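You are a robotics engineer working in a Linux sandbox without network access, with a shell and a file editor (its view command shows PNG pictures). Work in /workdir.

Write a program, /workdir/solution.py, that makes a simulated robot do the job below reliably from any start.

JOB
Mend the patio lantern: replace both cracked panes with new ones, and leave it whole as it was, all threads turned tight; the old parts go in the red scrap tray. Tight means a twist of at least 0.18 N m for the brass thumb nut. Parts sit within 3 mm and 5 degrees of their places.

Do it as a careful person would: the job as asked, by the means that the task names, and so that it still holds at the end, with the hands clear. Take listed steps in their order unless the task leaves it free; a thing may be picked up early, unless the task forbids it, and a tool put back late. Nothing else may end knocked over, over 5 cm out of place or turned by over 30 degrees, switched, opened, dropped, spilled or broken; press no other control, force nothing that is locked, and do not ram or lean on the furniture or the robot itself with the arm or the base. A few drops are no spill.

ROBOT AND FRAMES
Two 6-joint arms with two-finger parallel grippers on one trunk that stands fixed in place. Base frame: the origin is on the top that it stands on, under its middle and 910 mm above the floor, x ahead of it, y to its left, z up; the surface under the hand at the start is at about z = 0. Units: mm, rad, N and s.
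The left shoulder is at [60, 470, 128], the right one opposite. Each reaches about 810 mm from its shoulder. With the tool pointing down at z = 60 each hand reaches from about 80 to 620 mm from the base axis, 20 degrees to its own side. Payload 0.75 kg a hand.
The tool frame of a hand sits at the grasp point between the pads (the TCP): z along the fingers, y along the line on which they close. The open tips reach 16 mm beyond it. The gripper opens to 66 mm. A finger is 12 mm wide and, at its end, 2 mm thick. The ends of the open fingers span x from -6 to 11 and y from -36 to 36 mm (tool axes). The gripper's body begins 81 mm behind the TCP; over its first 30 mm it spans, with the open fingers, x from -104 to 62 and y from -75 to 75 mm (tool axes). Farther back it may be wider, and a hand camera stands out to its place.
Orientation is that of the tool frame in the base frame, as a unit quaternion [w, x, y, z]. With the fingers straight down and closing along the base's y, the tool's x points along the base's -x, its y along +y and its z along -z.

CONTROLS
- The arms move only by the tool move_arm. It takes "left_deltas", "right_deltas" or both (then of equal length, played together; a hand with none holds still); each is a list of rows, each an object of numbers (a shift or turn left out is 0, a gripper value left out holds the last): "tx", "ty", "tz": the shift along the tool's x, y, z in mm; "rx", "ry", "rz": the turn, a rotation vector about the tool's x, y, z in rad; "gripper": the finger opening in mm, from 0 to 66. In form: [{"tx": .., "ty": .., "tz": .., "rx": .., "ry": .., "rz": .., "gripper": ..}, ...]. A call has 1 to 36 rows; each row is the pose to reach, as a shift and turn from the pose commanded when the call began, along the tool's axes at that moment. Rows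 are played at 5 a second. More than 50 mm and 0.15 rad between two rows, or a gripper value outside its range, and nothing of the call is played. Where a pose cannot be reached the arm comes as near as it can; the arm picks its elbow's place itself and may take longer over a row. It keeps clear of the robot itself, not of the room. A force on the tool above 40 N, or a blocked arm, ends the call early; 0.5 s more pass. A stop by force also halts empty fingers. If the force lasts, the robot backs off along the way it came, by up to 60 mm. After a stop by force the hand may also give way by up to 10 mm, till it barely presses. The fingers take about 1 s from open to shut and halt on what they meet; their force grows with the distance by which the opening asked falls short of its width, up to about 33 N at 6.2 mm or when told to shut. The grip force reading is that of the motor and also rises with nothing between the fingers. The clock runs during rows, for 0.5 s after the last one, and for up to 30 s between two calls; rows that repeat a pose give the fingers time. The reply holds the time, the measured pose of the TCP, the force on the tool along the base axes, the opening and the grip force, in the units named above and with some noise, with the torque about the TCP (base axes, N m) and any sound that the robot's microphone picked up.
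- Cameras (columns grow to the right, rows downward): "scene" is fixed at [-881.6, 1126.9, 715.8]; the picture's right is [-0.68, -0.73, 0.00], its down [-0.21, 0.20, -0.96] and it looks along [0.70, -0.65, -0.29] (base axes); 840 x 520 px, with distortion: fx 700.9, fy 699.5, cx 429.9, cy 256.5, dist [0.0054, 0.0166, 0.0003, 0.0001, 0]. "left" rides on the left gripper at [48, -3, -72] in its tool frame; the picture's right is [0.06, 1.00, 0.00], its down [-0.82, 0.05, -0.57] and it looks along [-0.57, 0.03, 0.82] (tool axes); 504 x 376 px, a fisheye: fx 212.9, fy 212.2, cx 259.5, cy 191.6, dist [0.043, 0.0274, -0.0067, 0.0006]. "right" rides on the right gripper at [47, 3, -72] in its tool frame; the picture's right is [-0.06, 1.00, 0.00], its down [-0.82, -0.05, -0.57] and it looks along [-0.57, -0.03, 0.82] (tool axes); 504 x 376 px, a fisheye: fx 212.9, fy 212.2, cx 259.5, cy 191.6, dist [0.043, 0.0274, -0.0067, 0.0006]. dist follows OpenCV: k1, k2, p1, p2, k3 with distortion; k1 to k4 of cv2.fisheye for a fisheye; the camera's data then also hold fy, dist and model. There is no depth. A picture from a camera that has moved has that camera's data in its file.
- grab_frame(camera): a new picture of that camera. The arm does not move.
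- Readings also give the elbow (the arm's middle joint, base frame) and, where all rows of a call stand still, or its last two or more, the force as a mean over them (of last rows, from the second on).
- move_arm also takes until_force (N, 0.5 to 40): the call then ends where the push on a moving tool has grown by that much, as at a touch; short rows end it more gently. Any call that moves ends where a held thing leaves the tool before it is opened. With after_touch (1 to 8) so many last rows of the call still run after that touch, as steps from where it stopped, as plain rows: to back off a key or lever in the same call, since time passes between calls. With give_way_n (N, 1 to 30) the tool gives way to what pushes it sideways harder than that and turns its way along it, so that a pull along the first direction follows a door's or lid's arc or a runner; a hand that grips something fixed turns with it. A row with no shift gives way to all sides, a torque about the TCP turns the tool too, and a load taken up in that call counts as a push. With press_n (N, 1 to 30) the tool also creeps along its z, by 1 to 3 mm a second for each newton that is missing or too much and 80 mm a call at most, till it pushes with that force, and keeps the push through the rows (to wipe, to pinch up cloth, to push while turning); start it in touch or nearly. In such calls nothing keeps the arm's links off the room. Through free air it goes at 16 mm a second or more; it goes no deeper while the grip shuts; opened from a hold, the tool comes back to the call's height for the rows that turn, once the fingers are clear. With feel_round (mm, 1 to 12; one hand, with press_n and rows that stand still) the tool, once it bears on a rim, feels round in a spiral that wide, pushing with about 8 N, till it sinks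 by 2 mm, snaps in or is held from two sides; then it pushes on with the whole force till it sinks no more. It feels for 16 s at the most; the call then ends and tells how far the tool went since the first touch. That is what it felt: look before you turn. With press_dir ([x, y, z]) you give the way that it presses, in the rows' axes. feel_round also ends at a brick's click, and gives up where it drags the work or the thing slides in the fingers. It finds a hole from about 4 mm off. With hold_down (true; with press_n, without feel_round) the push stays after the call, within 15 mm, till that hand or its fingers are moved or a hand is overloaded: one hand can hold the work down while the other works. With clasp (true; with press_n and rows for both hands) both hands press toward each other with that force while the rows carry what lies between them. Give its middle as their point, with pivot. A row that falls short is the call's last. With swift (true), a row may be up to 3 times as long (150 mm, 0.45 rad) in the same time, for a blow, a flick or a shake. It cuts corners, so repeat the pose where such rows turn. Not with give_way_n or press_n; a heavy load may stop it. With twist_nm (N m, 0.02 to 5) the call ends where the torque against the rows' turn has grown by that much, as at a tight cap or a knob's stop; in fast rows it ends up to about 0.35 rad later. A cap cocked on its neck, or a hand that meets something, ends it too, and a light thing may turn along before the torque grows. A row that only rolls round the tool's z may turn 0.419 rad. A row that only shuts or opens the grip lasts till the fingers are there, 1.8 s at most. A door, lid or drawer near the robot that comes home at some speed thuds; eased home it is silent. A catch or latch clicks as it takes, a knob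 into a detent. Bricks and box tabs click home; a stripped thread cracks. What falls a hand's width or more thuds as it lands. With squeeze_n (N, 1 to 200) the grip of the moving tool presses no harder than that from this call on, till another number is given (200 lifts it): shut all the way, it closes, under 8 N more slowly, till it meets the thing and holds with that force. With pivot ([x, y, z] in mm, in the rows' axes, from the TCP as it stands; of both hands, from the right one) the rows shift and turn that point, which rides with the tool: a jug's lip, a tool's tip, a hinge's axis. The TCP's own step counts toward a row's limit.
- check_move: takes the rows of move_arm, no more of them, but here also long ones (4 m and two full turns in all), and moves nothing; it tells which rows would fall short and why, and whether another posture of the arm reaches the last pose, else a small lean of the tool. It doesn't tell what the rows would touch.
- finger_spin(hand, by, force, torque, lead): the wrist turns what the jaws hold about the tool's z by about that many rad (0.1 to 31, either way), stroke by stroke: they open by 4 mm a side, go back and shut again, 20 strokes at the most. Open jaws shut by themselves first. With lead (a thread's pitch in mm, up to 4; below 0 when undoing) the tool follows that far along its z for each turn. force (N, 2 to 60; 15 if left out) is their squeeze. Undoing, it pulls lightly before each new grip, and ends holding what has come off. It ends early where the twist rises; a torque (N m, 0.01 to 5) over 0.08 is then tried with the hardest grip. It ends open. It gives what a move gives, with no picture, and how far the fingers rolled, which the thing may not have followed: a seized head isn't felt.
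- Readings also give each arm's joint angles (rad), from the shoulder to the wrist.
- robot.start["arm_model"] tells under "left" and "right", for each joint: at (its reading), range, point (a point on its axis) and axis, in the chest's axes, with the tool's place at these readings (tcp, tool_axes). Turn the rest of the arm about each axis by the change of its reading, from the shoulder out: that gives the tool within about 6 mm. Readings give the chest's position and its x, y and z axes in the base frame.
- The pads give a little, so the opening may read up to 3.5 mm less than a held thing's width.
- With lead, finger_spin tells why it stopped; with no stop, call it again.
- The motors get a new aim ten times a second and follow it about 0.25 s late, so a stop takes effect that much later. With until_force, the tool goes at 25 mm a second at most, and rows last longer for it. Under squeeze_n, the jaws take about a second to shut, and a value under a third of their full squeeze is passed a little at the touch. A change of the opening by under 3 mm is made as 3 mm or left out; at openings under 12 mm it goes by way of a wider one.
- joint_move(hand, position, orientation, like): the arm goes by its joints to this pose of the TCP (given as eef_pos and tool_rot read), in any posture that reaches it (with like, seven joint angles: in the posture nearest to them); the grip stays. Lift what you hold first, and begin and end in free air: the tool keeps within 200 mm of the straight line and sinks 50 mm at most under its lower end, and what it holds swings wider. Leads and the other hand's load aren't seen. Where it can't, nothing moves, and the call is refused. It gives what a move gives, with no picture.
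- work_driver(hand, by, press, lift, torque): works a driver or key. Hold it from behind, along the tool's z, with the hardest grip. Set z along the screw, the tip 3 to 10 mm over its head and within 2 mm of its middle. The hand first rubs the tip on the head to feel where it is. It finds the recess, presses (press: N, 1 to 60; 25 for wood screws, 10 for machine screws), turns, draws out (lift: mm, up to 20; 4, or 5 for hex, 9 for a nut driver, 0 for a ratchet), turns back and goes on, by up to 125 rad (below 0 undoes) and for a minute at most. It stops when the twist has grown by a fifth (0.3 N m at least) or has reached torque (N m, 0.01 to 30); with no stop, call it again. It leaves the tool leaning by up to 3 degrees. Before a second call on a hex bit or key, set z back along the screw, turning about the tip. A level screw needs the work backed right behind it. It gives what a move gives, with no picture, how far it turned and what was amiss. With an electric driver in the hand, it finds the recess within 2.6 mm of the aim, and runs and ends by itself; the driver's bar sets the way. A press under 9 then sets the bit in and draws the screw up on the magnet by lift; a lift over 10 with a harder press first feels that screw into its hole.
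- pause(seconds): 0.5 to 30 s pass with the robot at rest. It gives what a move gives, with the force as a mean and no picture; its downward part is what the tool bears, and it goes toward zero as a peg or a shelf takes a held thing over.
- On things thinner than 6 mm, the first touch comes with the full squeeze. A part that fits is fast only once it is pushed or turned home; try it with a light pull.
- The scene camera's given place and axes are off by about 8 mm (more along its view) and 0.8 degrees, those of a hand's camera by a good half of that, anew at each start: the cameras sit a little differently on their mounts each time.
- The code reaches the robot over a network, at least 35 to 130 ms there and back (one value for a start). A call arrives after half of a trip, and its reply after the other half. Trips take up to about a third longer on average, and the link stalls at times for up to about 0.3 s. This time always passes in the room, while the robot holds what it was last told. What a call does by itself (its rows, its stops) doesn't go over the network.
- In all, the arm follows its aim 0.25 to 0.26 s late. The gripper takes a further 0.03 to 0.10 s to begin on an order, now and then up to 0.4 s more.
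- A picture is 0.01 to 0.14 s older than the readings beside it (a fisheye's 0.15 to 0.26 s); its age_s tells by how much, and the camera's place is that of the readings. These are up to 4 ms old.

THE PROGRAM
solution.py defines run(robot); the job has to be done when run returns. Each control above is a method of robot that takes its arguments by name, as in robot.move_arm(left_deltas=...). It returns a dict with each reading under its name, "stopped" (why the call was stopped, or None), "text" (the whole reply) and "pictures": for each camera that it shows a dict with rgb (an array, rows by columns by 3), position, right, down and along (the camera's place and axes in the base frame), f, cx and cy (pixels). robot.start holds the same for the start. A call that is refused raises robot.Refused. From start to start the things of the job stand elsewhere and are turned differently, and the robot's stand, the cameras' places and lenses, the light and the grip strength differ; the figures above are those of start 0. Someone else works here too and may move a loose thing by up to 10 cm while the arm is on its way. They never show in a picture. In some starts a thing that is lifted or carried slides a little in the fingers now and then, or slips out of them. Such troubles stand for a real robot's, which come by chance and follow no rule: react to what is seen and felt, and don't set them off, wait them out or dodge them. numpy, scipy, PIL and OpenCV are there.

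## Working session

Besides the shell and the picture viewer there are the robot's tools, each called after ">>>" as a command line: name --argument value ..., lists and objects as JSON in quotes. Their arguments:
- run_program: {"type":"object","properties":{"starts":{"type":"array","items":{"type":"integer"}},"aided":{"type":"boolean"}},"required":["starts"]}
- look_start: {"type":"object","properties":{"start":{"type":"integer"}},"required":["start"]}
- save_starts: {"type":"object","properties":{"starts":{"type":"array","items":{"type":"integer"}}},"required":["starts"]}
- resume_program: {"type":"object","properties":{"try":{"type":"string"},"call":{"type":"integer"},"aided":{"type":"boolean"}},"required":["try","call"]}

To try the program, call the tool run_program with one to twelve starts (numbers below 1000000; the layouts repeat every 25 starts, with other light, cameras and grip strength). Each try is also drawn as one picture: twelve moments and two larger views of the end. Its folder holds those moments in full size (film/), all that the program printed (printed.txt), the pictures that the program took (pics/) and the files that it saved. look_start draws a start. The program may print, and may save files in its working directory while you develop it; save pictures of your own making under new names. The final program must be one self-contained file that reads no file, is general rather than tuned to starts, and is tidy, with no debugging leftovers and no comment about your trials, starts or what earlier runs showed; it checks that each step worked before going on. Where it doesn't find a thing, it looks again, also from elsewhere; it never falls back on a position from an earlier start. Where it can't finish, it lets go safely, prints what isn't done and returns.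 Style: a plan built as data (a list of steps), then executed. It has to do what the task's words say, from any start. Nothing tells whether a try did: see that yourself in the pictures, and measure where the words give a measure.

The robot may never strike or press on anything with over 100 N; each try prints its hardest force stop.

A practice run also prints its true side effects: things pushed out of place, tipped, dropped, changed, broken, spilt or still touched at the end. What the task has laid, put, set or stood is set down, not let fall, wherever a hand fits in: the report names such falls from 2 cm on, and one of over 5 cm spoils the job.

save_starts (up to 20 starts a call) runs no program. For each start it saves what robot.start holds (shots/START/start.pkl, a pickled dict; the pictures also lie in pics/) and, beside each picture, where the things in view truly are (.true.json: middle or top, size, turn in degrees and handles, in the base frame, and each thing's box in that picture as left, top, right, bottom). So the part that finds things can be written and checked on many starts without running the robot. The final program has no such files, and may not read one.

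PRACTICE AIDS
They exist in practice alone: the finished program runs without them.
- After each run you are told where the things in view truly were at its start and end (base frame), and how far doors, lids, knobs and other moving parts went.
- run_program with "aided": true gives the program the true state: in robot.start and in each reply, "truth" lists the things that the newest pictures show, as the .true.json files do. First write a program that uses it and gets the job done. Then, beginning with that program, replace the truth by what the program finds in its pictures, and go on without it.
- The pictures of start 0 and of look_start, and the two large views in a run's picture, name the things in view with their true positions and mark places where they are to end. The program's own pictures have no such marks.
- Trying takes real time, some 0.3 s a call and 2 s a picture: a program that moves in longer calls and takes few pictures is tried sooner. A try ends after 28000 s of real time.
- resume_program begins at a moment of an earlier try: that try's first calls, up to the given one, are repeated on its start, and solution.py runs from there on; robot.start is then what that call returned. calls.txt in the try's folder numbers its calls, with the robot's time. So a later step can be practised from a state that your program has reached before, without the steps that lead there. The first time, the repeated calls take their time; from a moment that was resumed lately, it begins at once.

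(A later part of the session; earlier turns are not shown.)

```bash
cd /workdir && cat src/a_*.py src/b_*.py src/c_*.py
```

```text
"""Mend the patio lantern: open it, swap the two cracked panes, close it and tighten its nuts."""
from collections import namedtuple
from itertools import chain, product

import cv2
import numpy as np
from scipy import ndimage
from scipy.spatial.transform import Rotation

# ---------------------------------------------------------------- geometry

X, Y, Z = np.eye(3)
DEG = np.pi / 180


def unit(v):
    v = np.asarray(v, float)
    return v / np.maximum(np.linalg.norm(v, axis=-1, keepdims=True), 1e-12)


def wrap(angle, period=2 * np.pi):
    return (angle + period / 2) % period - period / 2


def pose(at=(0, 0, 0), turn=(0, 0, 0)):
    """A 4 x 4 pose from a position and a rotation vector or matrix."""
    turn = np.asarray(turn, float)
    T = np.eye(4)
    T[:3, :3] = turn if turn.ndim == 2 else cv2.Rodrigues(turn)[0]
    T[:3, 3] = at
    return T


def shift(x=0.0, y=0.0, z=0.0):
    return pose((x, y, z))


def about(axis, angle):
    return pose(turn=np.asarray(axis) * angle)


def around(point, axis, angle):
    """A turn about an axis through a point."""
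    return pose(point) @ about(axis, angle) @ pose(-np.asarray(point))


def inv(T):
    return pose(-T[:3, :3].T @ T[:3, 3], T[:3, :3].T)


def carry(T, points):
    return np.asarray(points, float) @ T[:3, :3].T + T[:3, 3]


def rotvec(T):
    return Rotation.from_matrix(T[:3, :3]).as_rotvec()


def twist(T):
    return np.r_[T[:3, 3], rotvec(T)]


def untwist(v):
    return pose(v[:3], v[3:])


def yaw_of(T):
    return np.arctan2(T[1, 0] - T[0, 1], T[0, 0] + T[1, 1])


def tilt_of(T):
    return np.arccos(np.clip(T[2, 2], -1, 1))


def flat(x, y, z, yaw):
    return pose((x, y, z), Z * yaw)


def levelled(T, focus):
    """The upright pose that keeps one point of a body where it is."""
    turn = about(Z, yaw_of(T))
    return pose(carry(T, focus) - carry(turn, focus)) @ turn


def apart(A, B, point=(0, 0, 0)):
    return np.linalg.norm(carry(A, point) - carry(B, point))


DOWN = about(Y, np.pi)

# -------------------------------------------------------------- kinematics

SIDE = {"left": -1, "right": 1}
UPPER_ARM, ELBOW_OFFSET, FOREARM, HAND = 305.9, 0.196, 300.0, 200.0


def shoulder(side):
    return np.array([60.0, -470.0 * SIDE[side], 128.0])


def links(side, q):
    """The frames after each joint; the last one is the tool."""
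    frames = [pose(shoulder(side), Z * q[0])]
    frames.append(frames[-1] @ about(Y, q[1]))
    elbow = UPPER_ARM * np.array([np.sin(ELBOW_OFFSET), 0, np.cos(ELBOW_OFFSET)])
    frames.append(frames[-1] @ pose(elbow, Y * q[2]))
    frames.append(frames[-1] @ about(Z, q[3]))
    frames.append(frames[-1] @ pose(Z * FOREARM, Y * q[4]))
    frames.append(frames[-1] @ pose(Z * HAND, Z * q[5]))
    return frames


def forward(side, q):
    return links(side, q)[-1]


def screws(side, q, point):
    """For each joint, how a point of the hand shifts and turns with it."""
    frames = np.array(links(side, q))
    axes = frames[np.arange(6), :3, [2, 1, 1, 2, 1, 2]]
    return np.c_[np.cross(axes, point - frames[:, :3, 3]), axes]


def backward(side, T):
    """Joint angles for a tool pose (elbow up, wrist bent down), or None out of reach."""
    wrist = T[:3, 3] - HAND * T[:3, 2] - shoulder(side)
    span = np.linalg.norm(wrist)
    bend = (span ** 2 - UPPER_ARM ** 2 - FOREARM ** 2) / (2 * UPPER_ARM * FOREARM)
    if abs(bend) >= 1:
        return None
    bend = np.arccos(bend)
    waist = np.arctan2(wrist[1], wrist[0])
    upper = (np.arctan2(np.hypot(*wrist[:2]), wrist[2])
             - np.arctan2(FOREARM * np.sin(bend), UPPER_ARM + FOREARM * np.cos(bend)))
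    R = (about(Z, waist) @ about(Y, upper + bend))[:3, :3].T @ T[:3, :3]
    return np.array([waist, upper - ELBOW_OFFSET, bend + ELBOW_OFFSET, np.arctan2(R[1, 2], R[0, 2]),
                     np.arccos(np.clip(R[2, 2], -1, 1)), np.arctan2(R[2, 1], -R[2, 0])])


def read_joints(side, reply):
    q = np.delete(np.array(reply[side + "_joint angles"], float), 2)
    return q * [SIDE[side], 1, 1, SIDE[side], 1, SIDE[side]]


def read_pose(side, reply):
    w, x, y, z = reply[side + "_tool_rot"]
    return pose(reply[side + "_eef_pos"], Rotation.from_quat([x, y, z, w]).as_matrix())


# ------------------------------------------------------------------ pictures

class View:
    """One picture with its lens model, white-balanced on the table top."""

    def __init__(self, picture):
        rgb = picture["rgb"].astype(np.float32)
        total = rgb.sum(axis=2)
        grey = (np.ptp(rgb, axis=2) < 0.12 * total) & (total > np.percentile(total, 60))
        white = np.median(rgb[grey], axis=0) if grey.sum() > 500 else np.full(3, 180.0)
        self.rgb = rgb / white.astype(np.float32)
        self.size = np.array(rgb.shape[1::-1])
        self.focal = np.array([picture["f"], picture.get("fy", picture["f"])])
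        self.centre = np.array([picture["cx"], picture["cy"]])
        self.dist = np.array(picture["dist"], float)
        self.fisheye = picture["model"] == "fisheye"
        axes = np.c_[picture["right"], picture["down"], picture["along"]]
        self.pose = pose(picture["position"], Rotation.from_matrix(axes).as_matrix())

    def _radius(self, angle):
        k = self.dist
        if self.fisheye:
            s = angle ** 2
            return angle * (1 + s * (k[0] + s * (k[1] + s * (k[2] + s * k[3]))))
        t = np.tan(np.minimum(angle, 1.2))
        return t * (1 + t ** 2 * (k[0] + t ** 2 * k[1]))

    def project(self, points):
        across = np.maximum(np.hypot(points[..., 0], points[..., 1]), 1e-9)
        scale = self._radius(np.arctan2(across, points[..., 2])) / across
        return self.centre + self.focal * points[..., :2] * scale[..., None]

    def rays(self, pixels):
        offset = (np.asarray(pixels, float) - self.centre) / self.focal
        angles = np.linspace(0, 1.6 if self.fisheye else 1.2, 1500)
        angle = np.interp(np.linalg.norm(offset, axis=-1), self._radius(angles), angles)[..., None]
        return np.concatenate([unit(offset) * np.sin(angle), np.cos(angle)], axis=-1)

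    def inside(self, pixels, margin=2):
        ok = np.all((pixels >= margin) & (pixels <= self.size - 1 - margin), axis=-1)
        if self.fisheye:
            ok &= np.linalg.norm(pixels - self.centre, axis=-1) < 250 - margin
        return ok

    def colours(self, pixels):
        where = [pixels[..., 1], pixels[..., 0]]
        return np.stack([ndimage.map_coordinates(self.rgb[..., c], where, order=1, mode="nearest")
                         for c in range(3)], axis=-1)


def ramp(value, low, high):
    return np.clip((value - low) / (high - low), 0, 1)


def likeness(material, rgb):
    """How much a white-balanced colour looks like a material, from 0 to 1."""
    total = rgb.sum(axis=-1) + 0.08
    r, g, b = np.moveaxis(rgb, -1, 0) / total
    if material == "blue":
        return ramp(b - r, 0.04, 0.26)
    if material == "glass":
        return ramp(b - r, 0.01, 0.09)
    if material == "brass":
        return ramp(np.minimum(r, 1.2 * g) - b, 0.08, 0.30)
    if material == "copper":
        return ramp(r - b, 0.08, 0.30) * ramp(g - b, -0.02, 0.04)
    if material == "wood":
        return ramp(r - b, 0.10, 0.26) * ramp(g - b, 0.03, 0.09)
    if material == "wax":
        return ramp(r - b, -0.12, 0.02)
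    if material == "hole":
        return -0.6 * np.log(rgb[..., 1] + 0.05)
    if material == "red":
        return ramp(r - g, 0.15, 0.45) * ramp(g - b, 0.10, 0.05)
    return ramp(total, 1.2, 0.7) * ramp(np.ptp(rgb, axis=-1), 0.20, 0.10)


# -------------------------------------------------------------- solid models

class Box:
    def __init__(self, material, low, high, bevel=0.0, traced=True):
        self.material, self.bevel, self.traced = material, bevel, traced
        self.low, self.high = np.array(low, float), np.array(high, float)

    def hit(self, eye, rays):
        rays = np.where(np.abs(rays) < 1e-9, 1e-9, rays)
        a, b = (self.low - eye) / rays, (self.high - eye) / rays
        near, far = np.minimum(a, b).max(axis=-1), np.maximum(a, b).min(axis=-1)
        return np.where((near < far) & (near > 0), near, np.inf)

    def outline(self, eye, step):
        """Points on the silhouette, their tangents and a direction that leads outward."""
        ends = (self.low + self.bevel, self.high - self.bevel)
        for along in range(3):
            i, j = (along + 1) % 3, (along + 2) % 3
            for si in (0, 1):
                for sj in (0, 1):
                    corner, out = np.zeros(3), np.zeros(3)
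                    corner[i], corner[j] = ends[si][i], ends[sj][j]
                    out[i], out[j] = 2 * si - 1, 2 * sj - 1
                    facing = (eye - corner) * out
                    if facing[i] * facing[j] > 0:
                        continue
                    first, last = ends[0][along], ends[1][along]
                    count = int((last - first) / step)
                    points = np.tile(corner, (count, 1))
                    points[:, along] = first + (np.arange(count) + 0.5) * (last - first) / max(count, 1)
                    yield points, np.eye(3)[along], out, self.bevel


class Drum:
    def __init__(self, material, at, radius, bottom, top, traced=True):
        self.material, self.radius, self.traced = material, radius, traced
        self.centre, self.bottom, self.top = at * (1.0, 1.0, 0.0), at[2] + bottom, at[2] + top

    def hit(self, eye, rays):
        eye = eye - self.centre
        a = np.maximum((rays[..., :2] ** 2).sum(axis=-1), 1e-12)
        b = rays[..., :2] @ eye[:2]
        room = b ** 2 - a * (eye[:2] @ eye[:2] - self.radius ** 2)
        root = np.sqrt(np.maximum(room, 0))
        rise = np.where(np.abs(rays[..., 2]) < 1e-9, 1e-9, rays[..., 2])
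        c, d = (self.bottom - eye[2]) / rise, (self.top - eye[2]) / rise
        near = np.maximum((-b - root) / a, np.minimum(c, d))
        far = np.minimum((-b + root) / a, np.maximum(c, d))
        return np.where((room > 0) & (near < far) & (near > 0), near, np.inf)

    def outline(self, eye, step):
        angles = np.linspace(0, 2 * np.pi, max(int(2 * np.pi * self.radius / step), 12), endpoint=False)
        out = np.c_[np.cos(angles), np.sin(angles), np.zeros(len(angles))]
        rim = self.centre + self.radius * out
        for height, up in ((self.top, 1), (self.bottom, -1)):
            keep = np.sum((eye - rim) * out, axis=1) * (eye[2] - height) * up < 0
            yield rim[keep] + Z * height, np.cross(Z, out[keep]), out[keep] + Z * up, 0.0
        if np.hypot(*(eye - self.centre)[:2]) > 1.5 * self.radius:
            heights = np.arange(self.bottom + step / 2, self.top, step)
            for sign in (-1, 1):
                yield self.centre + np.outer(heights, Z), Z, sign * np.cross(Z, eye - self.centre), self.radius


def cast(bodies, rays):
    """Distance to, and material of, the first solid along camera rays; bodies are (pose in camera, solids)."""
    depth = np.full(rays.shape[:-1], np.inf)
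    material = np.full(rays.shape[:-1], "", dtype="U6")
    for T, solids in bodies:
        eye, local = inv(T)[:3, 3], rays @ T[:3, :3]
        for solid in solids:
            distance = solid.hit(eye, local)
            nearer = distance < depth
            depth[nearer], material[nearer] = distance[nearer], solid.material
    return depth, material


class Edges:
    """Points of a model's edges, with the pixels where they are expected or were found."""

    def __init__(self, view, T, points, tangents, outward, materials):
        self.view, self.points, self.materials = view, points, np.asarray(materials)
        self.pixels = view.project(carry(T, points))
        across = unit(view.project(carry(T, points + 0.2 * tangents)) - self.pixels)[:, ::-1] * [1, -1]
        away = view.project(carry(T, points + 0.2 * outward)) - self.pixels
        self.normals = across * np.sign(np.sum(across * away, axis=1))[:, None]
        self.keep(view.inside(self.pixels, 4) & (carry(T, points)[:, 2] > 0))

    def keep(self, chosen):
        for name in ("points", "materials", "pixels", "normals"):
            setattr(self, name, getattr(self, name)[chosen])
        return self

    def measure(self, reach):
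        """Find each edge in the picture within reach pixels; keeps those that were found."""
        steps = np.arange(-reach - 3, reach + 3.1, 0.5)
        where = self.pixels[:, None] + steps[:, None] * self.normals[:, None]
        profile = self.view.colours(where)
        like = np.zeros(profile.shape[:2])
        for material in set(self.materials):
            mine = self.materials == material
            like[mine] = likeness(material, profile[mine])
        bright = ~np.isin(self.materials, ("black", "hole"))
        blocked = ~self.view.inside(where) | ((likeness("black", profile) > 0.5) & bright[:, None])
        drop = like[:, 3:-9] - like[:, 9:-3]
        drop[blocked[:, :-12] | blocked[:, 12:] | blocked[:, 9:-3] | blocked[:, 3:-9]] = 0
        best = np.argmax(drop * np.exp(-0.5 * (steps[6:-6] / (reach + 1)) ** 2), axis=1)
        rows = np.arange(len(best))
        offset = steps[6:-6][best] if len(best) else np.zeros(0)
        for _ in range(2):
            near = offset[:, None] + np.arange(-2, 2.1, 0.5)
            strip = self.view.colours(self.pixels[:, None] + near[..., None] * self.normals[:, None])
            contrast = strip[:, 0] - strip[:, -1]
            share = np.sum((strip - strip[:, -1:]) * contrast[:, None], axis=2)
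            share /= np.sum(contrast ** 2, axis=1)[:, None] + 1e-6
            offset = offset + np.clip(0.5 * (share.sum(axis=1) - 0.5) - 2, -1.5, 1.5)
        self.wanted = self.materials[~blocked[:, len(steps) // 2 - 6:len(steps) // 2 + 7].any(axis=1)]
        self.pixels = self.pixels + offset[:, None] * self.normals
        return self.keep(drop[rows, best] > 0.35)

    def misfit(self, T):
        return np.sum((self.view.project(carry(T, self.points)) - self.pixels) * self.normals, axis=1)


def outline(view, T, solids, others=(), spacing=3.0):
    """The visible edges of a body where it stands out against another material."""
    eye = inv(T)[:3, 3]
    points, tangents, outward, materials = [], [], [], []
    for solid in (s for s in solids if s.traced):
        middle = (solid.low + solid.high) / 2 if isinstance(solid, Box) else solid.centre + Z * solid.top
        step = spacing * np.linalg.norm(middle - eye) / view.focal[0]
        for p, tangent, out, radius in solid.outline(eye, step):
            tangent = np.broadcast_to(tangent, p.shape)
            normal = unit(np.cross(tangent, p - eye))
            normal *= np.sign(np.sum(normal * out, axis=-1))[:, None]
            points.append(p + radius * normal)
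            tangents.append(tangent)
            outward.append(normal)
            materials += [solid.material] * len(p)
    edges = Edges(view, T, *(np.concatenate(a) for a in (points, tangents, outward)), materials)
    probes = edges.pixels[:, None] + np.array([-1.2, 1.5, 3.0])[:, None] * edges.normals[:, None]
    depth, found = cast([(T, solids), *others], view.rays(probes))
    distance = np.linalg.norm(carry(T, edges.points), axis=1)
    return edges.keep((found[:, 0] == edges.materials) & np.all(found[:, 1:] != edges.materials[:, None], axis=1)
                      & (depth.min(axis=1) > distance - 12) & (depth[:, 1] > distance - 5))


def robust_solve(misfit, x, spread, scale, noise, rounds=4):
    """Gauss-Newton with Cauchy weights; x is held near zero with the given spread."""
    for _ in range(rounds):
        error = misfit(x)
        steps = 1e-3 * spread
        J = np.stack([(misfit(x + h * e) - error) / h for h, e in zip(steps, np.eye(len(x)))], axis=1)
        weight = 1 / (1 + (error / scale) ** 2) / noise ** 2
        information = J.T @ (weight[:, None] * J) + np.diag(spread ** -2.0)
        x = x - np.linalg.solve(information, J.T @ (weight * error) + x / spread ** 2)
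    return x, information


Fit = namedtuple("Fit", "pose covariance quality count")


def fit(view, T, solids, spread, focus, others=(), reaches=(12, 6, 3, 2)):
    """Refine a body's pose in the camera frame by its edges; spread is the doubt about T at the focus."""
    def place(x):
        return T @ pose(focus) @ untwist(x) @ pose(-np.asarray(focus))

    x, spread = np.zeros(6), np.array(spread, float)
    for reach in reaches:
        edges = outline(view, place(x), solids, others).measure(reach)
        if len(edges.points) < 12:
            return Fit(T, np.diag(spread ** 2), 0.0, 0)
        x, information = robust_solve(lambda x: edges.misfit(place(x)), x, spread,
                                      max(reach / 5, 0.4), max(reach / 2, 1.0), 3)
    good = edges.materials[np.abs(edges.misfit(place(x))) < 1.0]
    kinds, wanted = np.unique(edges.wanted, return_counts=True)
    shares = [min(np.sum(good == kind) / count, 1) for kind, count in zip(kinds, wanted)]
    quality = np.average(shares, weights=np.sqrt(wanted)) if len(kinds) and np.all(np.abs(x) < 4 * spread) else 0.0
    return Fit(place(x), np.linalg.inv(information), quality, len(good))


def search(view, seeds, solids, period, window):
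    """Likely poses of an upright body near some seed poses, best first, by the contrast along its outline."""
    maps = {kind: cv2.GaussianBlur(likeness(kind, view.rgb), (0, 0), 1.5)
            for kind in {solid.material for solid in solids if solid.traced} - {"hole"}}
    dark = cv2.dilate((likeness("black", view.rgb) > 0.5).astype(np.uint8), np.ones((5, 5), np.uint8))
    moves = np.array([(x, y, 0) for x, y in product(np.linspace(-window, window, 15), repeat=2)])
    scored = []
    for seed, yaw in product(seeds, np.arange(0, period, 12 * DEG) if period else [0.0]):
        T = seed @ about(Z, yaw)
        edges = outline(view, inv(view.pose) @ T, solids, spacing=5)
        pixels = view.project(carry(inv(view.pose), carry(T, edges.points) + moves[:, None]))
        probes = pixels + np.array([-3.5, 3.5])[:, None, None, None] * edges.normals
        column, row = np.moveaxis(np.clip(np.rint(probes), 0, view.size - 1).astype(int), -1, 0)
        seen = view.inside(probes).all(axis=0) & ~dark[row, column].any(axis=0)
        contrast = np.zeros(seen.shape)
        for kind, like in maps.items():
            inner, outer = like[row, column]
            contrast += (inner - outer) * seen * (edges.materials == kind)
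        score = contrast.sum(axis=1) / (seen.sum(axis=1) + 12)
        scored.append((score.max(), pose(moves[score.argmax()]) @ T))
    return [T for score, T in sorted(scored, key=lambda entry: -entry[0]) if score > 0.15]


def blobs(view, material, height):
    """Where patches of a material lie, if they are at this height: position and width in mm."""
    mask = cv2.morphologyEx((likeness(material, view.rgb) > 0.5).astype(np.uint8), cv2.MORPH_OPEN, np.ones((3, 3)))
    _, _, stats, centres = cv2.connectedComponentsWithStats(mask)
    for area, centre in sorted(zip(stats[1:, 4], centres[1:]), key=lambda entry: -entry[0]):
        ray = view.pose[:3, :3] @ view.rays(centre)
        if ray[2] < -0.25:
            distance = (height - view.pose[2, 3]) / ray[2]
            yield view.pose[:3, 3] + distance * ray, np.sqrt(area) * distance / view.focal[0]

# -------------------------------------------------------------------- models

STUD, STUD_TIP, POST_TOP = 52.5, 170.0, 143.0
PANE_HALF, PANE_HEIGHT, PANE_FLOOR = 46.5, 113.0, 28.0
SLOT_FLOOR, TRAY_FLOOR, NUT_TOP = 8.0, 4.0, 17.0
CORNERS = np.array([(1, 1), (-1, 1), (-1, -1), (1, -1)])

# Where each part belongs in the lantern; a pane's frame is at the middle of its lower edge, with x along it.
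SEATS = {"frame": shift(z=143), "roof": shift(z=153),
         "first nut": shift(STUD, STUD, 157), "second nut": shift(-STUD, -STUD, 157)}
WINDOWS = [about(Z, k * np.pi / 2) @ shift(0, -50, PANE_FLOOR) for k in range(4)]
SLOTS = [shift(0, y, SLOT_FLOOR) for y in (-25, 25)]


def body_solids(at):
    solids = [Box("blue", at + (-70, -70, 0), at + (70, 70, 28), 2), Drum("wax", at, 21.05, 28, 73)]
    for x, y in CORNERS:
        post = at + (50 * x, 50 * y, 0)
        solids += [Box("blue", post + (-7, -7, 28), post + (7, 7, POST_TOP), traced=False),
                   Drum("brass", at + (STUD * x, STUD * y, 0), 2.92, POST_TOP, 168.7 if x == y else 149)]
    return solids


def frame_solids(at):
    bars = [((-64, -64), (64, -42)), ((-64, 42), (64, 64)), ((-64, -42), (-42, 42)), ((42, -42), (64, 42))]
    return [Box("copper", at + (*low, 0), at + (*high, 10)) for low, high in bars]


def roof_solids(at):
    return [Box("blue", at + (-74, -74, 0), at + (74, 74, 4)), Drum("blue", at, 17, 4, 57, traced=False)]


def nut_solids(at):
    return [Drum("brass", at, 12.55, 16.7, 16.8), Drum("brass", at, 12.5, 5, 16.7, traced=False),
            Drum("hole", at, 3.2, 16.8, 16.9)]


def pane_solids(at):
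    return [Box("glass", at + (-PANE_HALF, -1.5, 0), at + (PANE_HALF, 1.5, PANE_HEIGHT))]


def tray_solids(at):
    return [Box("red", at + (-120, -85, 0), at + (120, 85, 30))]


def block_solids(at):
    return [Box("wood", at + (-60, -55, 0), at + (60, 55, 34))]


# colour and height are those of the patch that gives a thing away; period is the turn that leaves it the same.
Kind = namedtuple("Kind", "solids colour height width period hull")
NUT = Kind(nut_solids, "brass", 12, 26, 0, [(13, 13, 0, 17)])
KINDS = {"lantern": Kind(body_solids, "blue", 110, 150, np.pi, [(70, 70, 0, 28), (57, 57, 28, 170)]),
         "frame": Kind(frame_solids, "copper", 8, 100, np.pi / 2, [(64, 64, 0, 10)]),
         "roof": Kind(roof_solids, "blue", 10, 148, np.pi / 2, [(74, 74, 0, 4), (42, 42, 4, 20), (17, 17, 20, 72)]),
         "first nut": NUT, "second nut": NUT,
         "pane": Kind(pane_solids, "glass", 2, 100, np.pi, [(PANE_HALF, 1.5, 0, PANE_HEIGHT)]),
         "tray": Kind(tray_solids, "red", 18, 200, np.pi, [(120, 85, 0, 30)]),
         "block": Kind(block_solids, "wood", 25, 115, np.pi, [(60, 55, 0, 34), (47, 31, 34, 121)])}

# Grasps are poses of the tool in a part's frame; width is what the fingers read on it, weight is in N.
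Part = namedtuple("Part", "grasps opening width weight")
QUARTERS = [about(Z, k * np.pi / 2) for k in range(4)]
NUT_PART = Part([flat(0, 0, 18.5, k * np.pi / 4) @ DOWN for k in range(8)], 38, 23.5, 0.6)
PANE_GRASP = shift(11.5, 0, 99) @ about(X, np.pi)
PARTS = {"roof": Part([turn @ flat(0, 0, 43, np.pi / 4) @ DOWN for turn in QUARTERS], 60, 32.0, 3.0),
         "frame": Part([turn @ flat(53, 0, 15.5, way * np.pi / 2) @ DOWN for turn in QUARTERS for way in (1, -1)],
                       40, 21.0, 2.0),
         "first nut": NUT_PART, "second nut": NUT_PART,
         "pane": Part([PANE_GRASP], 24, 1.8, 0.7)}

MOUNT = {"left": pose((47.5, -2.97, -71.55), (-0.4908, -0.4614, 1.4590)),
         "right": pose((47.4, 2.97, -71.40), (-0.4687, -0.4980, 1.5733))}
FINGER_LINES = [((8.68, 2.85, 12.29), (16.47, 19.69, -26.26), (1, 1, 0.3), 14),
                ((6.51, 0.02, 14.45), (0.0, -0.06, 14.21), (0, -1, 1), 5),
                ((-2.64, 0.29, 10.99), (-19.16, 4.92, -34.98), (-1, -1, 0), 16)]


def finger_edges(view, T, opening):
    parts = []
    for first, last, out, count in FINGER_LINES:
        for mirror in np.array([[1, -1, 1], [1, 1, 1]]):
            points = (np.linspace(first, last, count) + Y * opening / 2) * mirror
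            parts.append((points, np.tile(unit(points[-1] - points[0]), (count, 1)),
                          np.tile(unit(out) * mirror, (count, 1))))
    points, tangents, outward = (np.concatenate(a) for a in zip(*parts))
    return Edges(view, T, points, tangents, outward, ["black"] * len(points))


def fit_mount(side, views):
    """The camera's pose in the tool frame, from pictures of the fingers at several openings."""
    def tool_in_camera(x):
        return inv(MOUNT[side] @ untwist(x))

    x = np.zeros(6)
    for reach in (30, 20, 12, 6, 3, 2):
        found = [finger_edges(view, tool_in_camera(x), view.opening).measure(reach) for view in views]
        x, _ = robust_solve(lambda x: np.concatenate([edges.misfit(tool_in_camera(x)) for edges in found]), x,
                            np.array([5, 5, 5, 0.006, 0.006, 0.006]), max(reach / 5, 0.3), max(reach / 5, 0.6))
    return inv(tool_in_camera(x))
```

```bash
cd /workdir && cat src/d_*.py src/e_*.py
```

```text
# --------------------------------------------------------------- arm control

STIFFNESS = np.array([130.0, 400.0, 250.0, 65.0, 90.0, 8.0])
JOINT_LOW = np.array([-1.10, -1.2, 0.42, -2.0, 0.30, -2.90])
JOINT_HIGH = np.array([1.315, 1.15, 2.70, 2.0, 2.16, 2.90])
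WAIST_END = 1.342
ROW_KEYS = ("tx", "ty", "tz", "rx", "ry", "rz")


class Trouble(Exception):
    """A step did not work out."""


class Slip(Trouble):
    """A held thing has left the fingers; it was last at this pose."""

    def __init__(self, name, T):
        super().__init__(f"the {name} has slipped out of the fingers")
        self.name, self.pose = name, T


def droop(q):
    """How far the soft joints sag under gravity, and the dead band that friction gives them."""
    upper, fore = np.sin(q[1] + ELBOW_OFFSET), np.sin(q[1] + q[2])
    sag = np.array([0, 0.0175 * upper + 0.014 * fore, 0.0066 * fore, 0, 0, 0])
    return sag, np.array([0.0021, 0.0084 * upper + 0.0156 * fore, 0.0087, 0.0032, 0.0047, 0.0024])


class Arm:
    """One arm. Poses are true ones: the readings corrected by the calibrated joint offsets."""

    def __init__(self, robot, side):
        self.robot, self.side, self.reply = robot, side, robot.start
        self.offsets, self.mount, self.bias = np.zeros(6), MOUNT[side], np.zeros(6)
        self.load = self.view = None
        self.guess_command()

    def call(self, control, **arguments):
        self.reply = getattr(self.robot, control)(**arguments)
        if self.load and self.opening < max(PARTS[self.load.name].width - 6, 0.7):
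            load, self.load = self.load, None
            self.guess_command()
            raise Slip(load.name, self.tool @ load.pose)
        return self.reply

    def reading(self, name):
        return np.array(self.reply[f"{self.side}_{name}"], float)

    @property
    def joints(self):
        coarse = read_joints(self.side, self.reply)
        fine = backward(self.side, read_pose(self.side, self.reply))
        if fine is None or np.abs(wrap(fine - coarse)).max() > 0.012:
            return coarse
        return coarse + wrap(fine - coarse)

    @property
    def tool(self):
        return forward(self.side, self.joints + self.offsets)

    @property
    def opening(self):
        return float(self.reading("opening"))

    @property
    def bearing(self):
        """The upward force on the tool, taken from shoulder and elbow so that their friction shows little."""
        levers = screws(self.side, self.joints, links(self.side, self.joints)[4][:3, 3])[1:3, :3]
        return levers[:, 2] @ levers @ self.reading("contact_force") / (levers[:, 2] @ levers[:, 2])

    def solve(self, T, margin=0.0):
        """The joint readings at a tool pose, or None where the arm can't take it."""
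        q = backward(self.side, T)
        if q is None:
            return None
        q = q - self.offsets
        mirrored = q * [SIDE[self.side], 1, 1, 1, 1, 1]
        room = margin * np.array([1, 2, 5, 2, 1, 2])
        return q if np.all((mirrored > JOINT_LOW + room) & (mirrored < JOINT_HIGH - room)) else None

    def need(self, T):
        q = self.solve(T)
        if q is None:
            raise Trouble(f"the {self.side} arm can't reach {np.round(T[:3, 3])}")
        return q

    def raised(self, T, rise):
        """A pose above T, leaning toward the shoulder about its lowest point as far as the reach needs."""
        foot = carry(T, Z * (self.load.hang if self.load else 0.0))
        axis = unit(np.cross(Z, shoulder(self.side) - foot))
        poses = (shift(z=rise) @ around(foot, axis, lean) @ T for lean in np.arange(0, 0.9, 0.03))
        return next((P for P in poses if self.reaches(P)), None)

    def above(self, T, rise):
        P = self.raised(T, rise)
        if P is None:
            raise Trouble(f"the {self.side} arm can't get above {np.round(T[:3, 3])}")
        return P

    def reaches(self, T):
        q = self.solve(T)
        return q is not None and q[2] > JOINT_LOW[2] + 0.08

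    def guess_command(self):
        """Rows count from the commanded pose; after a stop it is only known roughly."""
        self.command = forward(self.side, self.joints - droop(self.joints)[0] - self.bias)
        self.aim, self.anchored = self.tool, False

    def anchor(self):
        """Command the present pose in absolute terms, so that the commanded pose is known again."""
        self.bias = np.zeros(6)
        T = forward(self.side, self.joints - droop(self.joints)[0])
        x, y, z, w = map(float, Rotation.from_matrix(T[:3, :3]).as_quat())
        self.call("joint_move", hand=self.side, position=T[:3, 3].tolist(), orientation=[w, x, y, z],
                  like=self.reading("joint angles").tolist())
        self.command, self.anchored = T, True

    def play(self, commands, gripper=None, **options):
        """Send joint-space commands as rows."""
        poses, last = [], self.command
        for q in commands:
            T = forward(self.side, [SIDE[self.side] * min(SIDE[self.side] * q[0], WAIST_END), *q[1:]])
            step = twist(inv(last) @ T)
            count = int(max(np.linalg.norm(step[:3]) / 48, np.linalg.norm(step[3:]) / 0.145)) + 1
            poses += [last @ untwist(step * (i + 1) / count) for i in range(count)]
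            last = T
        while poses:
            rows = []
            for T in poses[:36]:
                step = twist(inv(self.command) @ T)
                if rows and np.linalg.norm(step[3:]) > 2.8:
                    break
                rows.append(dict(zip(ROW_KEYS, map(float, step))))
                if gripper is not None:
                    rows[-1]["gripper"] = float(gripper)
            reply = self.call("move_arm", **{self.side + "_deltas": rows}, **options)
            self.command, poses = poses[len(rows) - 1], poses[len(rows):]
            if reply["stopped"] or "out of reach" in reply["text"]:
                self.guess_command()
                raise Trouble(f"the {self.side} arm was stopped on its way")

    def follow(self, path, gripper=None, push=(0, 0, 0), lead=1.0, relax=True, start=None, **options):
        """Go through joint readings, leading each joint by its sag, its friction and the wanted push."""
        path = np.array(path)
        moves = np.diff(np.vstack([self.joints if start is None else start, path]), axis=0)
        ways = np.clip(moves * len(path) / (0.15 * np.abs(moves).sum(axis=0) + 0.0015), -1, 1)
        commands, weight = [], PARTS[self.load.name].weight if self.load else 0.0
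        for q, way, force in zip(path, ways, np.broadcast_to(push, (len(path), 3))):
            sag, friction = droop(q)
            levers = screws(self.side, q, forward(self.side, q)[:3, 3])[:, :3] / 1000
            rest = q - sag - self.bias + levers @ (force + Z * weight) / STIFFNESS
            commands.append(rest + lead * friction * way)
        if relax:
            commands += [commands[-1], commands[-1], rest]
        self.aim, self.bias = forward(self.side, path[-1] + self.offsets), 0.6 * self.bias
        self.play(commands, gripper, **options)

    def swing(self, last, gripper=None):
        """A free move to these joint readings."""
        if not self.anchored:
            self.anchor()
        first = self.joints
        points = [forward(self.side, q)[:3, 3] for q in np.linspace(first, last, 6)]
        way, turn = np.linalg.norm(np.diff(points, axis=0), axis=1).sum(), np.abs(last - first)
        count = int(max(way / 34, (turn[0] + turn[5]) / 0.13, turn.max() / 0.10)) + 2
        share = np.arange(1, count + 1) / count
        share = 0.5 * share + 0.25 * (1 - np.cos(np.pi * share))
        self.follow(first + share[:, None] * (last - first), gripper)

    def straight(self, first, last, step):
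        turn, way = rotvec(last @ inv(first)), last[:3, 3] - first[:3, 3]
        count = int(max(np.linalg.norm(way), 250 * np.linalg.norm(turn)) / step) + 1
        return [self.need(pose(first[:3, 3] + way * s, (pose(turn=turn * s) @ first)[:3, :3]))
                for s in np.arange(1, count + 1) / count]

    def line(self, T, step=12.0, **options):
        """A straight move of the tool; step is the way in mm per row."""
        self.follow(self.straight(self.tool, T, step), **options)

    def settle(self, T, tolerance=0.8, point=(0, 0, 0), tries=8):
        """Correct in free air until a point of the tool is at its place; returns the miss."""
        goal = self.need(T)
        for attempt in range(tries + 1):
            miss = np.linalg.norm((carry(self.tool, point) - carry(T, point)) * [1, 1, 0.5])
            if attempt == tries or (miss < tolerance and np.linalg.norm(rotvec(inv(T) @ self.tool)) < 0.012):
                return miss
            error = self.joints - goal
            self.bias = self.bias + np.sign(error) * np.maximum(np.abs(error) - 0.002, 0) * (0.5 if attempt else 0.3)
            self.follow([goal])

    def steering(self, point, moves):
        """The turns of waist and wrist, which stick least, that shift a point of the tool by (x, y, yaw) moves."""
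        used = [0, 4, 5]
        gain = screws(self.side, self.joints + self.offsets, carry(self.tool, point))[used][:, [0, 1, 5]]
        return np.asarray(moves) @ np.linalg.inv(gain) @ np.eye(6)[used]

    def jiggle(self, point, moves):
        """Shift a point of the tool about with waist and wrist alone, so that the push stays."""
        base, turns = backward(self.side, self.command), self.steering(point, moves)
        ways = np.clip(np.diff(turns, axis=0, prepend=0 * turns[:1]) / 0.0003, -1, 1)
        self.play([*(base + turns + droop(base)[1] * ways), base + turns[-1]])

    def roll(self, angle, step=0.4, **options):
        """Turn the tool about its own axis."""
        count = int(abs(angle) / step) + 1
        rows = [{"rz": float(angle * min(i + 1, count) / count)} for i in range(count + 1)]
        self.call("move_arm", **{self.side + "_deltas": rows}, **options)
        self.command = self.command @ about(Z, angle)
        if self.reply["stopped"]:
            self.guess_command()
        return not self.reply["stopped"]

    def grip(self, opening, squeeze=200):
        row = {"gripper": float(opening)}
        self.call("move_arm", **{self.side + "_deltas": [row, row]}, squeeze_n=squeeze)
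        return self.opening

    def look(self):
        self.call("pause", seconds=0.5)
        view = View(self.robot.grab_frame(camera=self.side)["pictures"][self.side])
        view.arm, view.joints, view.opening, view.pose = self, self.joints, self.opening, self.tool @ self.mount
        view.load, self.view = self.load, view
        return view

# --------------------------------------------------------------------- world

FINGER_BALLS = np.array([(3, 1, 9, 5), (1, 4, -6, 9), (0, 8, -26, 16), (0, 14, -50, 24)], float)
HAND_BALLS = np.array([(x, y, -96, 15) for x in np.linspace(-89, 47, 5) for y in np.linspace(-60, 60, 5)]
                      + [(50, 0, -80, 24), (0, 0, -150, 50), (0, 0, -200, 45)])
FIXTURES = [(shift(-30, 0, 0), (45, 45, 0, 300)), (shift(10, 480, 0), (125, 115, 0, 90)),
            (shift(10, -480, 0), (125, 115, 0, 90)), (shift(745, 0, 0), (200, 900, 0, 280))]
TABLE = (np.eye(4), (2000, 2000, -50, 0))
UNSEEN = (np.eye(4), (2000, 2000, 0, 235))
WORK_AREA = np.array([(-20, -830), (570, 830)])

Load = namedtuple("Load", "name pose balls hang")
Sighting = namedtuple("Sighting", "view name stay fit focus")


def as_load(name, T):
    """A thing in the hand, at pose T in the tool frame."""
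    points = carry(T, [(x * half_x, y * half_y, z) for half_x, half_y, bottom, top in KINDS[name].hull
                       for x, y, z in product((-1, -0.5, 0, 0.5, 1), (-1, 0, 1), (bottom, (bottom + top) / 2, top))])
    return Load(name, T, np.c_[points, np.full(len(points), 2.0)], points[:, 2].max())


def box_gap(points, T, hull):
    """Signed distance of points from a box (half widths, bottom, top) at pose T."""
    half_x, half_y, bottom, top = hull
    out = np.abs(carry(inv(T), points) - (0, 0, (bottom + top) / 2)) - (half_x, half_y, (top - bottom) / 2)
    return np.linalg.norm(np.maximum(out, 0), axis=-1) + np.minimum(out.max(axis=-1), 0)


def arm_balls(arm, q, opening):
    """Balls (x, y, z, radius) that cover forearm, hand and load."""
    frames = links(arm.side, q + arm.offsets)
    finger = FINGER_BALLS + (0, opening / 2, 0, 0)
    local = np.vstack([finger, finger * (1, -1, 1, 1), HAND_BALLS] + ([arm.load.balls] if arm.load else []))
    forearm = np.linspace(frames[2][:3, 3], frames[4][:3, 3], 5)
    return np.vstack([np.c_[carry(frames[-1], local[:, :3]), local[:, 3]], np.c_[forearm, np.full(5, 40.0)]])


class World:
    """The two arms and what is known about the things on the table."""

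    def __init__(self, robot):
        self.robot = robot
        self.arms = [Arm(robot, side) for side in SIDE]
        self.poses = {}
        self.mounted = dict.fromkeys(SEATS, 0.0)
        self.stocked = {0, 1}
        self.cracked, self.empty, self.fallen = set(), set(), set()
        self.sightings = []
        self.worker = self.home = None
        self.surveyed = False

    def other(self, arm):
        return self.arms[arm is self.arms[0]]

    def seat(self, name):
        """A mounted part's pose in the lantern: a nut that isn't run down stands higher."""
        return shift(z=self.mounted.get(name, 0.0)) @ SEATS[name]

    def solids(self, name):
        solids = KINDS[name].solids(np.zeros(3))
        if name == "lantern":
            if "roof" in self.mounted:
                solids = [solids[0], Box("blue", (-60, -60, 28), (60, 60, 153), traced=False)]
            else:
                corners = [carry(W, [(-43, -1.5, 0), (43, 1.5, PANE_HEIGHT)])
                           for k, W in enumerate(WINDOWS) if k not in self.empty]
                solids += [Box("glass", ends.min(axis=0), ends.max(axis=0), traced=False) for ends in corners]
            for part in self.mounted:
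                if part != "frame" or "roof" not in self.mounted:
                    solids += KINDS[part].solids(self.seat(part)[:3, 3])
        if name == "block":
            solids += [Box("glass", SLOTS[k][:3, 3] + (-PANE_HALF, -4, 26), SLOTS[k][:3, 3] + (PANE_HALF, 4, 113),
                           traced=False) for k in self.stocked]
        return solids

    def others(self, view, *names):
        """The bodies that may hide a thing in a view."""
        bodies = [(name, inv(view.pose) @ T) for name, T in self.poses.items()]
        if view.load:
            bodies.append((view.load.name, inv(view.arm.mount) @ view.load.pose))
        return [(T, self.solids(name)) for name, T in bodies if name not in names]

    def obstacles(self, skip=()):
        boxes = [TABLE, *FIXTURES] + ([] if {"lantern", "block", "tray"} <= set(self.poses) else [UNSEEN])
        placed = dict(self.poses)
        if "lantern" in placed:
            placed.update({part: placed["lantern"] @ self.seat(part) for part in self.mounted})
        return boxes + [(T, hull) for name, T in placed.items() if name not in skip for hull in KINDS[name].hull]

    def gaps(self, arm, postures, opening=None, obstacles=None):
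        """How much room the arm has in each posture."""
        balls = np.array([arm_balls(arm, q, arm.opening if opening is None else opening) for q in postures])
        centres = balls[..., :3]
        gaps = [box_gap(centres, T, hull) for T, hull in obstacles or self.obstacles()]
        other = self.other(arm)
        theirs = arm_balls(other, other.joints, other.opening)
        gaps.append((np.linalg.norm(centres[:, :, None] - theirs[:, :3], axis=-1) - theirs[:, 3]).min(axis=-1))
        return (np.min(gaps, axis=0) - balls[..., 3]).min(axis=1)

    def handiest(self, arm, options, opening, obstacles, costs=None, room=4.0):
        """Of several series of tool poses, the index of the most convenient one that the arm can go through."""
        ranked = []
        for index, poses in enumerate(options):
            postures = [arm.solve(T, 0.008) for T in poses]
            if all(q is not None for q in postures) and np.ptp(postures, axis=0).max() < 2.5:
                way, wrist = np.linalg.norm(postures[0] - arm.joints), np.abs(postures[0][3:] - (0, 1.5, 0)).max()
                waist = max(max(SIDE[arm.side] * q[0] for q in postures) - 1.26, 0)
                ranked.append((0.1 * way + 0.3 * wrist + 20 * waist + (costs[index] if costs else 0), index, postures))
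        return next((index for _, index, postures in sorted(ranked)
                     if self.gaps(arm, postures, opening, obstacles).min() > room), None)

    def routes(self, arm, T):
        """Ways to a tool pose as series of postures, the low and short ones first."""
        last = arm.need(T)
        ends = [[None if P is None else arm.need(P) for P in (arm.raised(arm.tool, rise), arm.raised(T, rise))]
                for rise in (45, 100, 170, 230)]
        hubs = [np.array([q[0], -0.15, 1.25, 0.0, 2.04, q[5]]) for q in (arm.joints, last)]
        ways = [[]] + [way for up, over in ends for way in ([up], [over], [up, over])]
        ways += [[up, *hubs, over] for up, over in ends]
        return [[q for q in way if q is not None] + [last] for way in ways]

    def travel(self, arm, T, gripper=None):
        """Take the hand to a pose by the first route that keeps clear of everything."""
        opening = max(arm.opening, gripper or 0)
        best = None
        for route in self.routes(arm, T):
            stops = [arm.joints, *route]
            postures = np.vstack([np.linspace(a, b, 14) for a, b in zip(stops, stops[1:])])
            gaps = self.gaps(arm, postures, opening)
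            points = np.array([forward(arm.side, q)[:3, 3] for q in postures])
            wanted = np.min([np.full(len(gaps), 25.0)] + [gaps[end] + 0.25 * np.linalg.norm(points - points[end], axis=1)
                                                          for end in (0, -1)], axis=0)
            spare = (gaps - wanted).min()
            if best is None or spare > best[0]:
                best = spare, route
            if spare > -3:
                break
        if best[0] < -20:
            raise Trouble(f"the {arm.side} arm has no free way to {np.round(T[:3, 3])}")
        for q in best[1]:
            arm.swing(q, gripper)

    def rest(self, arm):
        """Draw an arm back to its own side."""
        if abs(arm.tool[1, 3]) < 400 or arm.tool[2, 3] < 300:
            self.travel(arm, pose(shoulder(arm.side) + (250, 0, 210)) @ DOWN)
```

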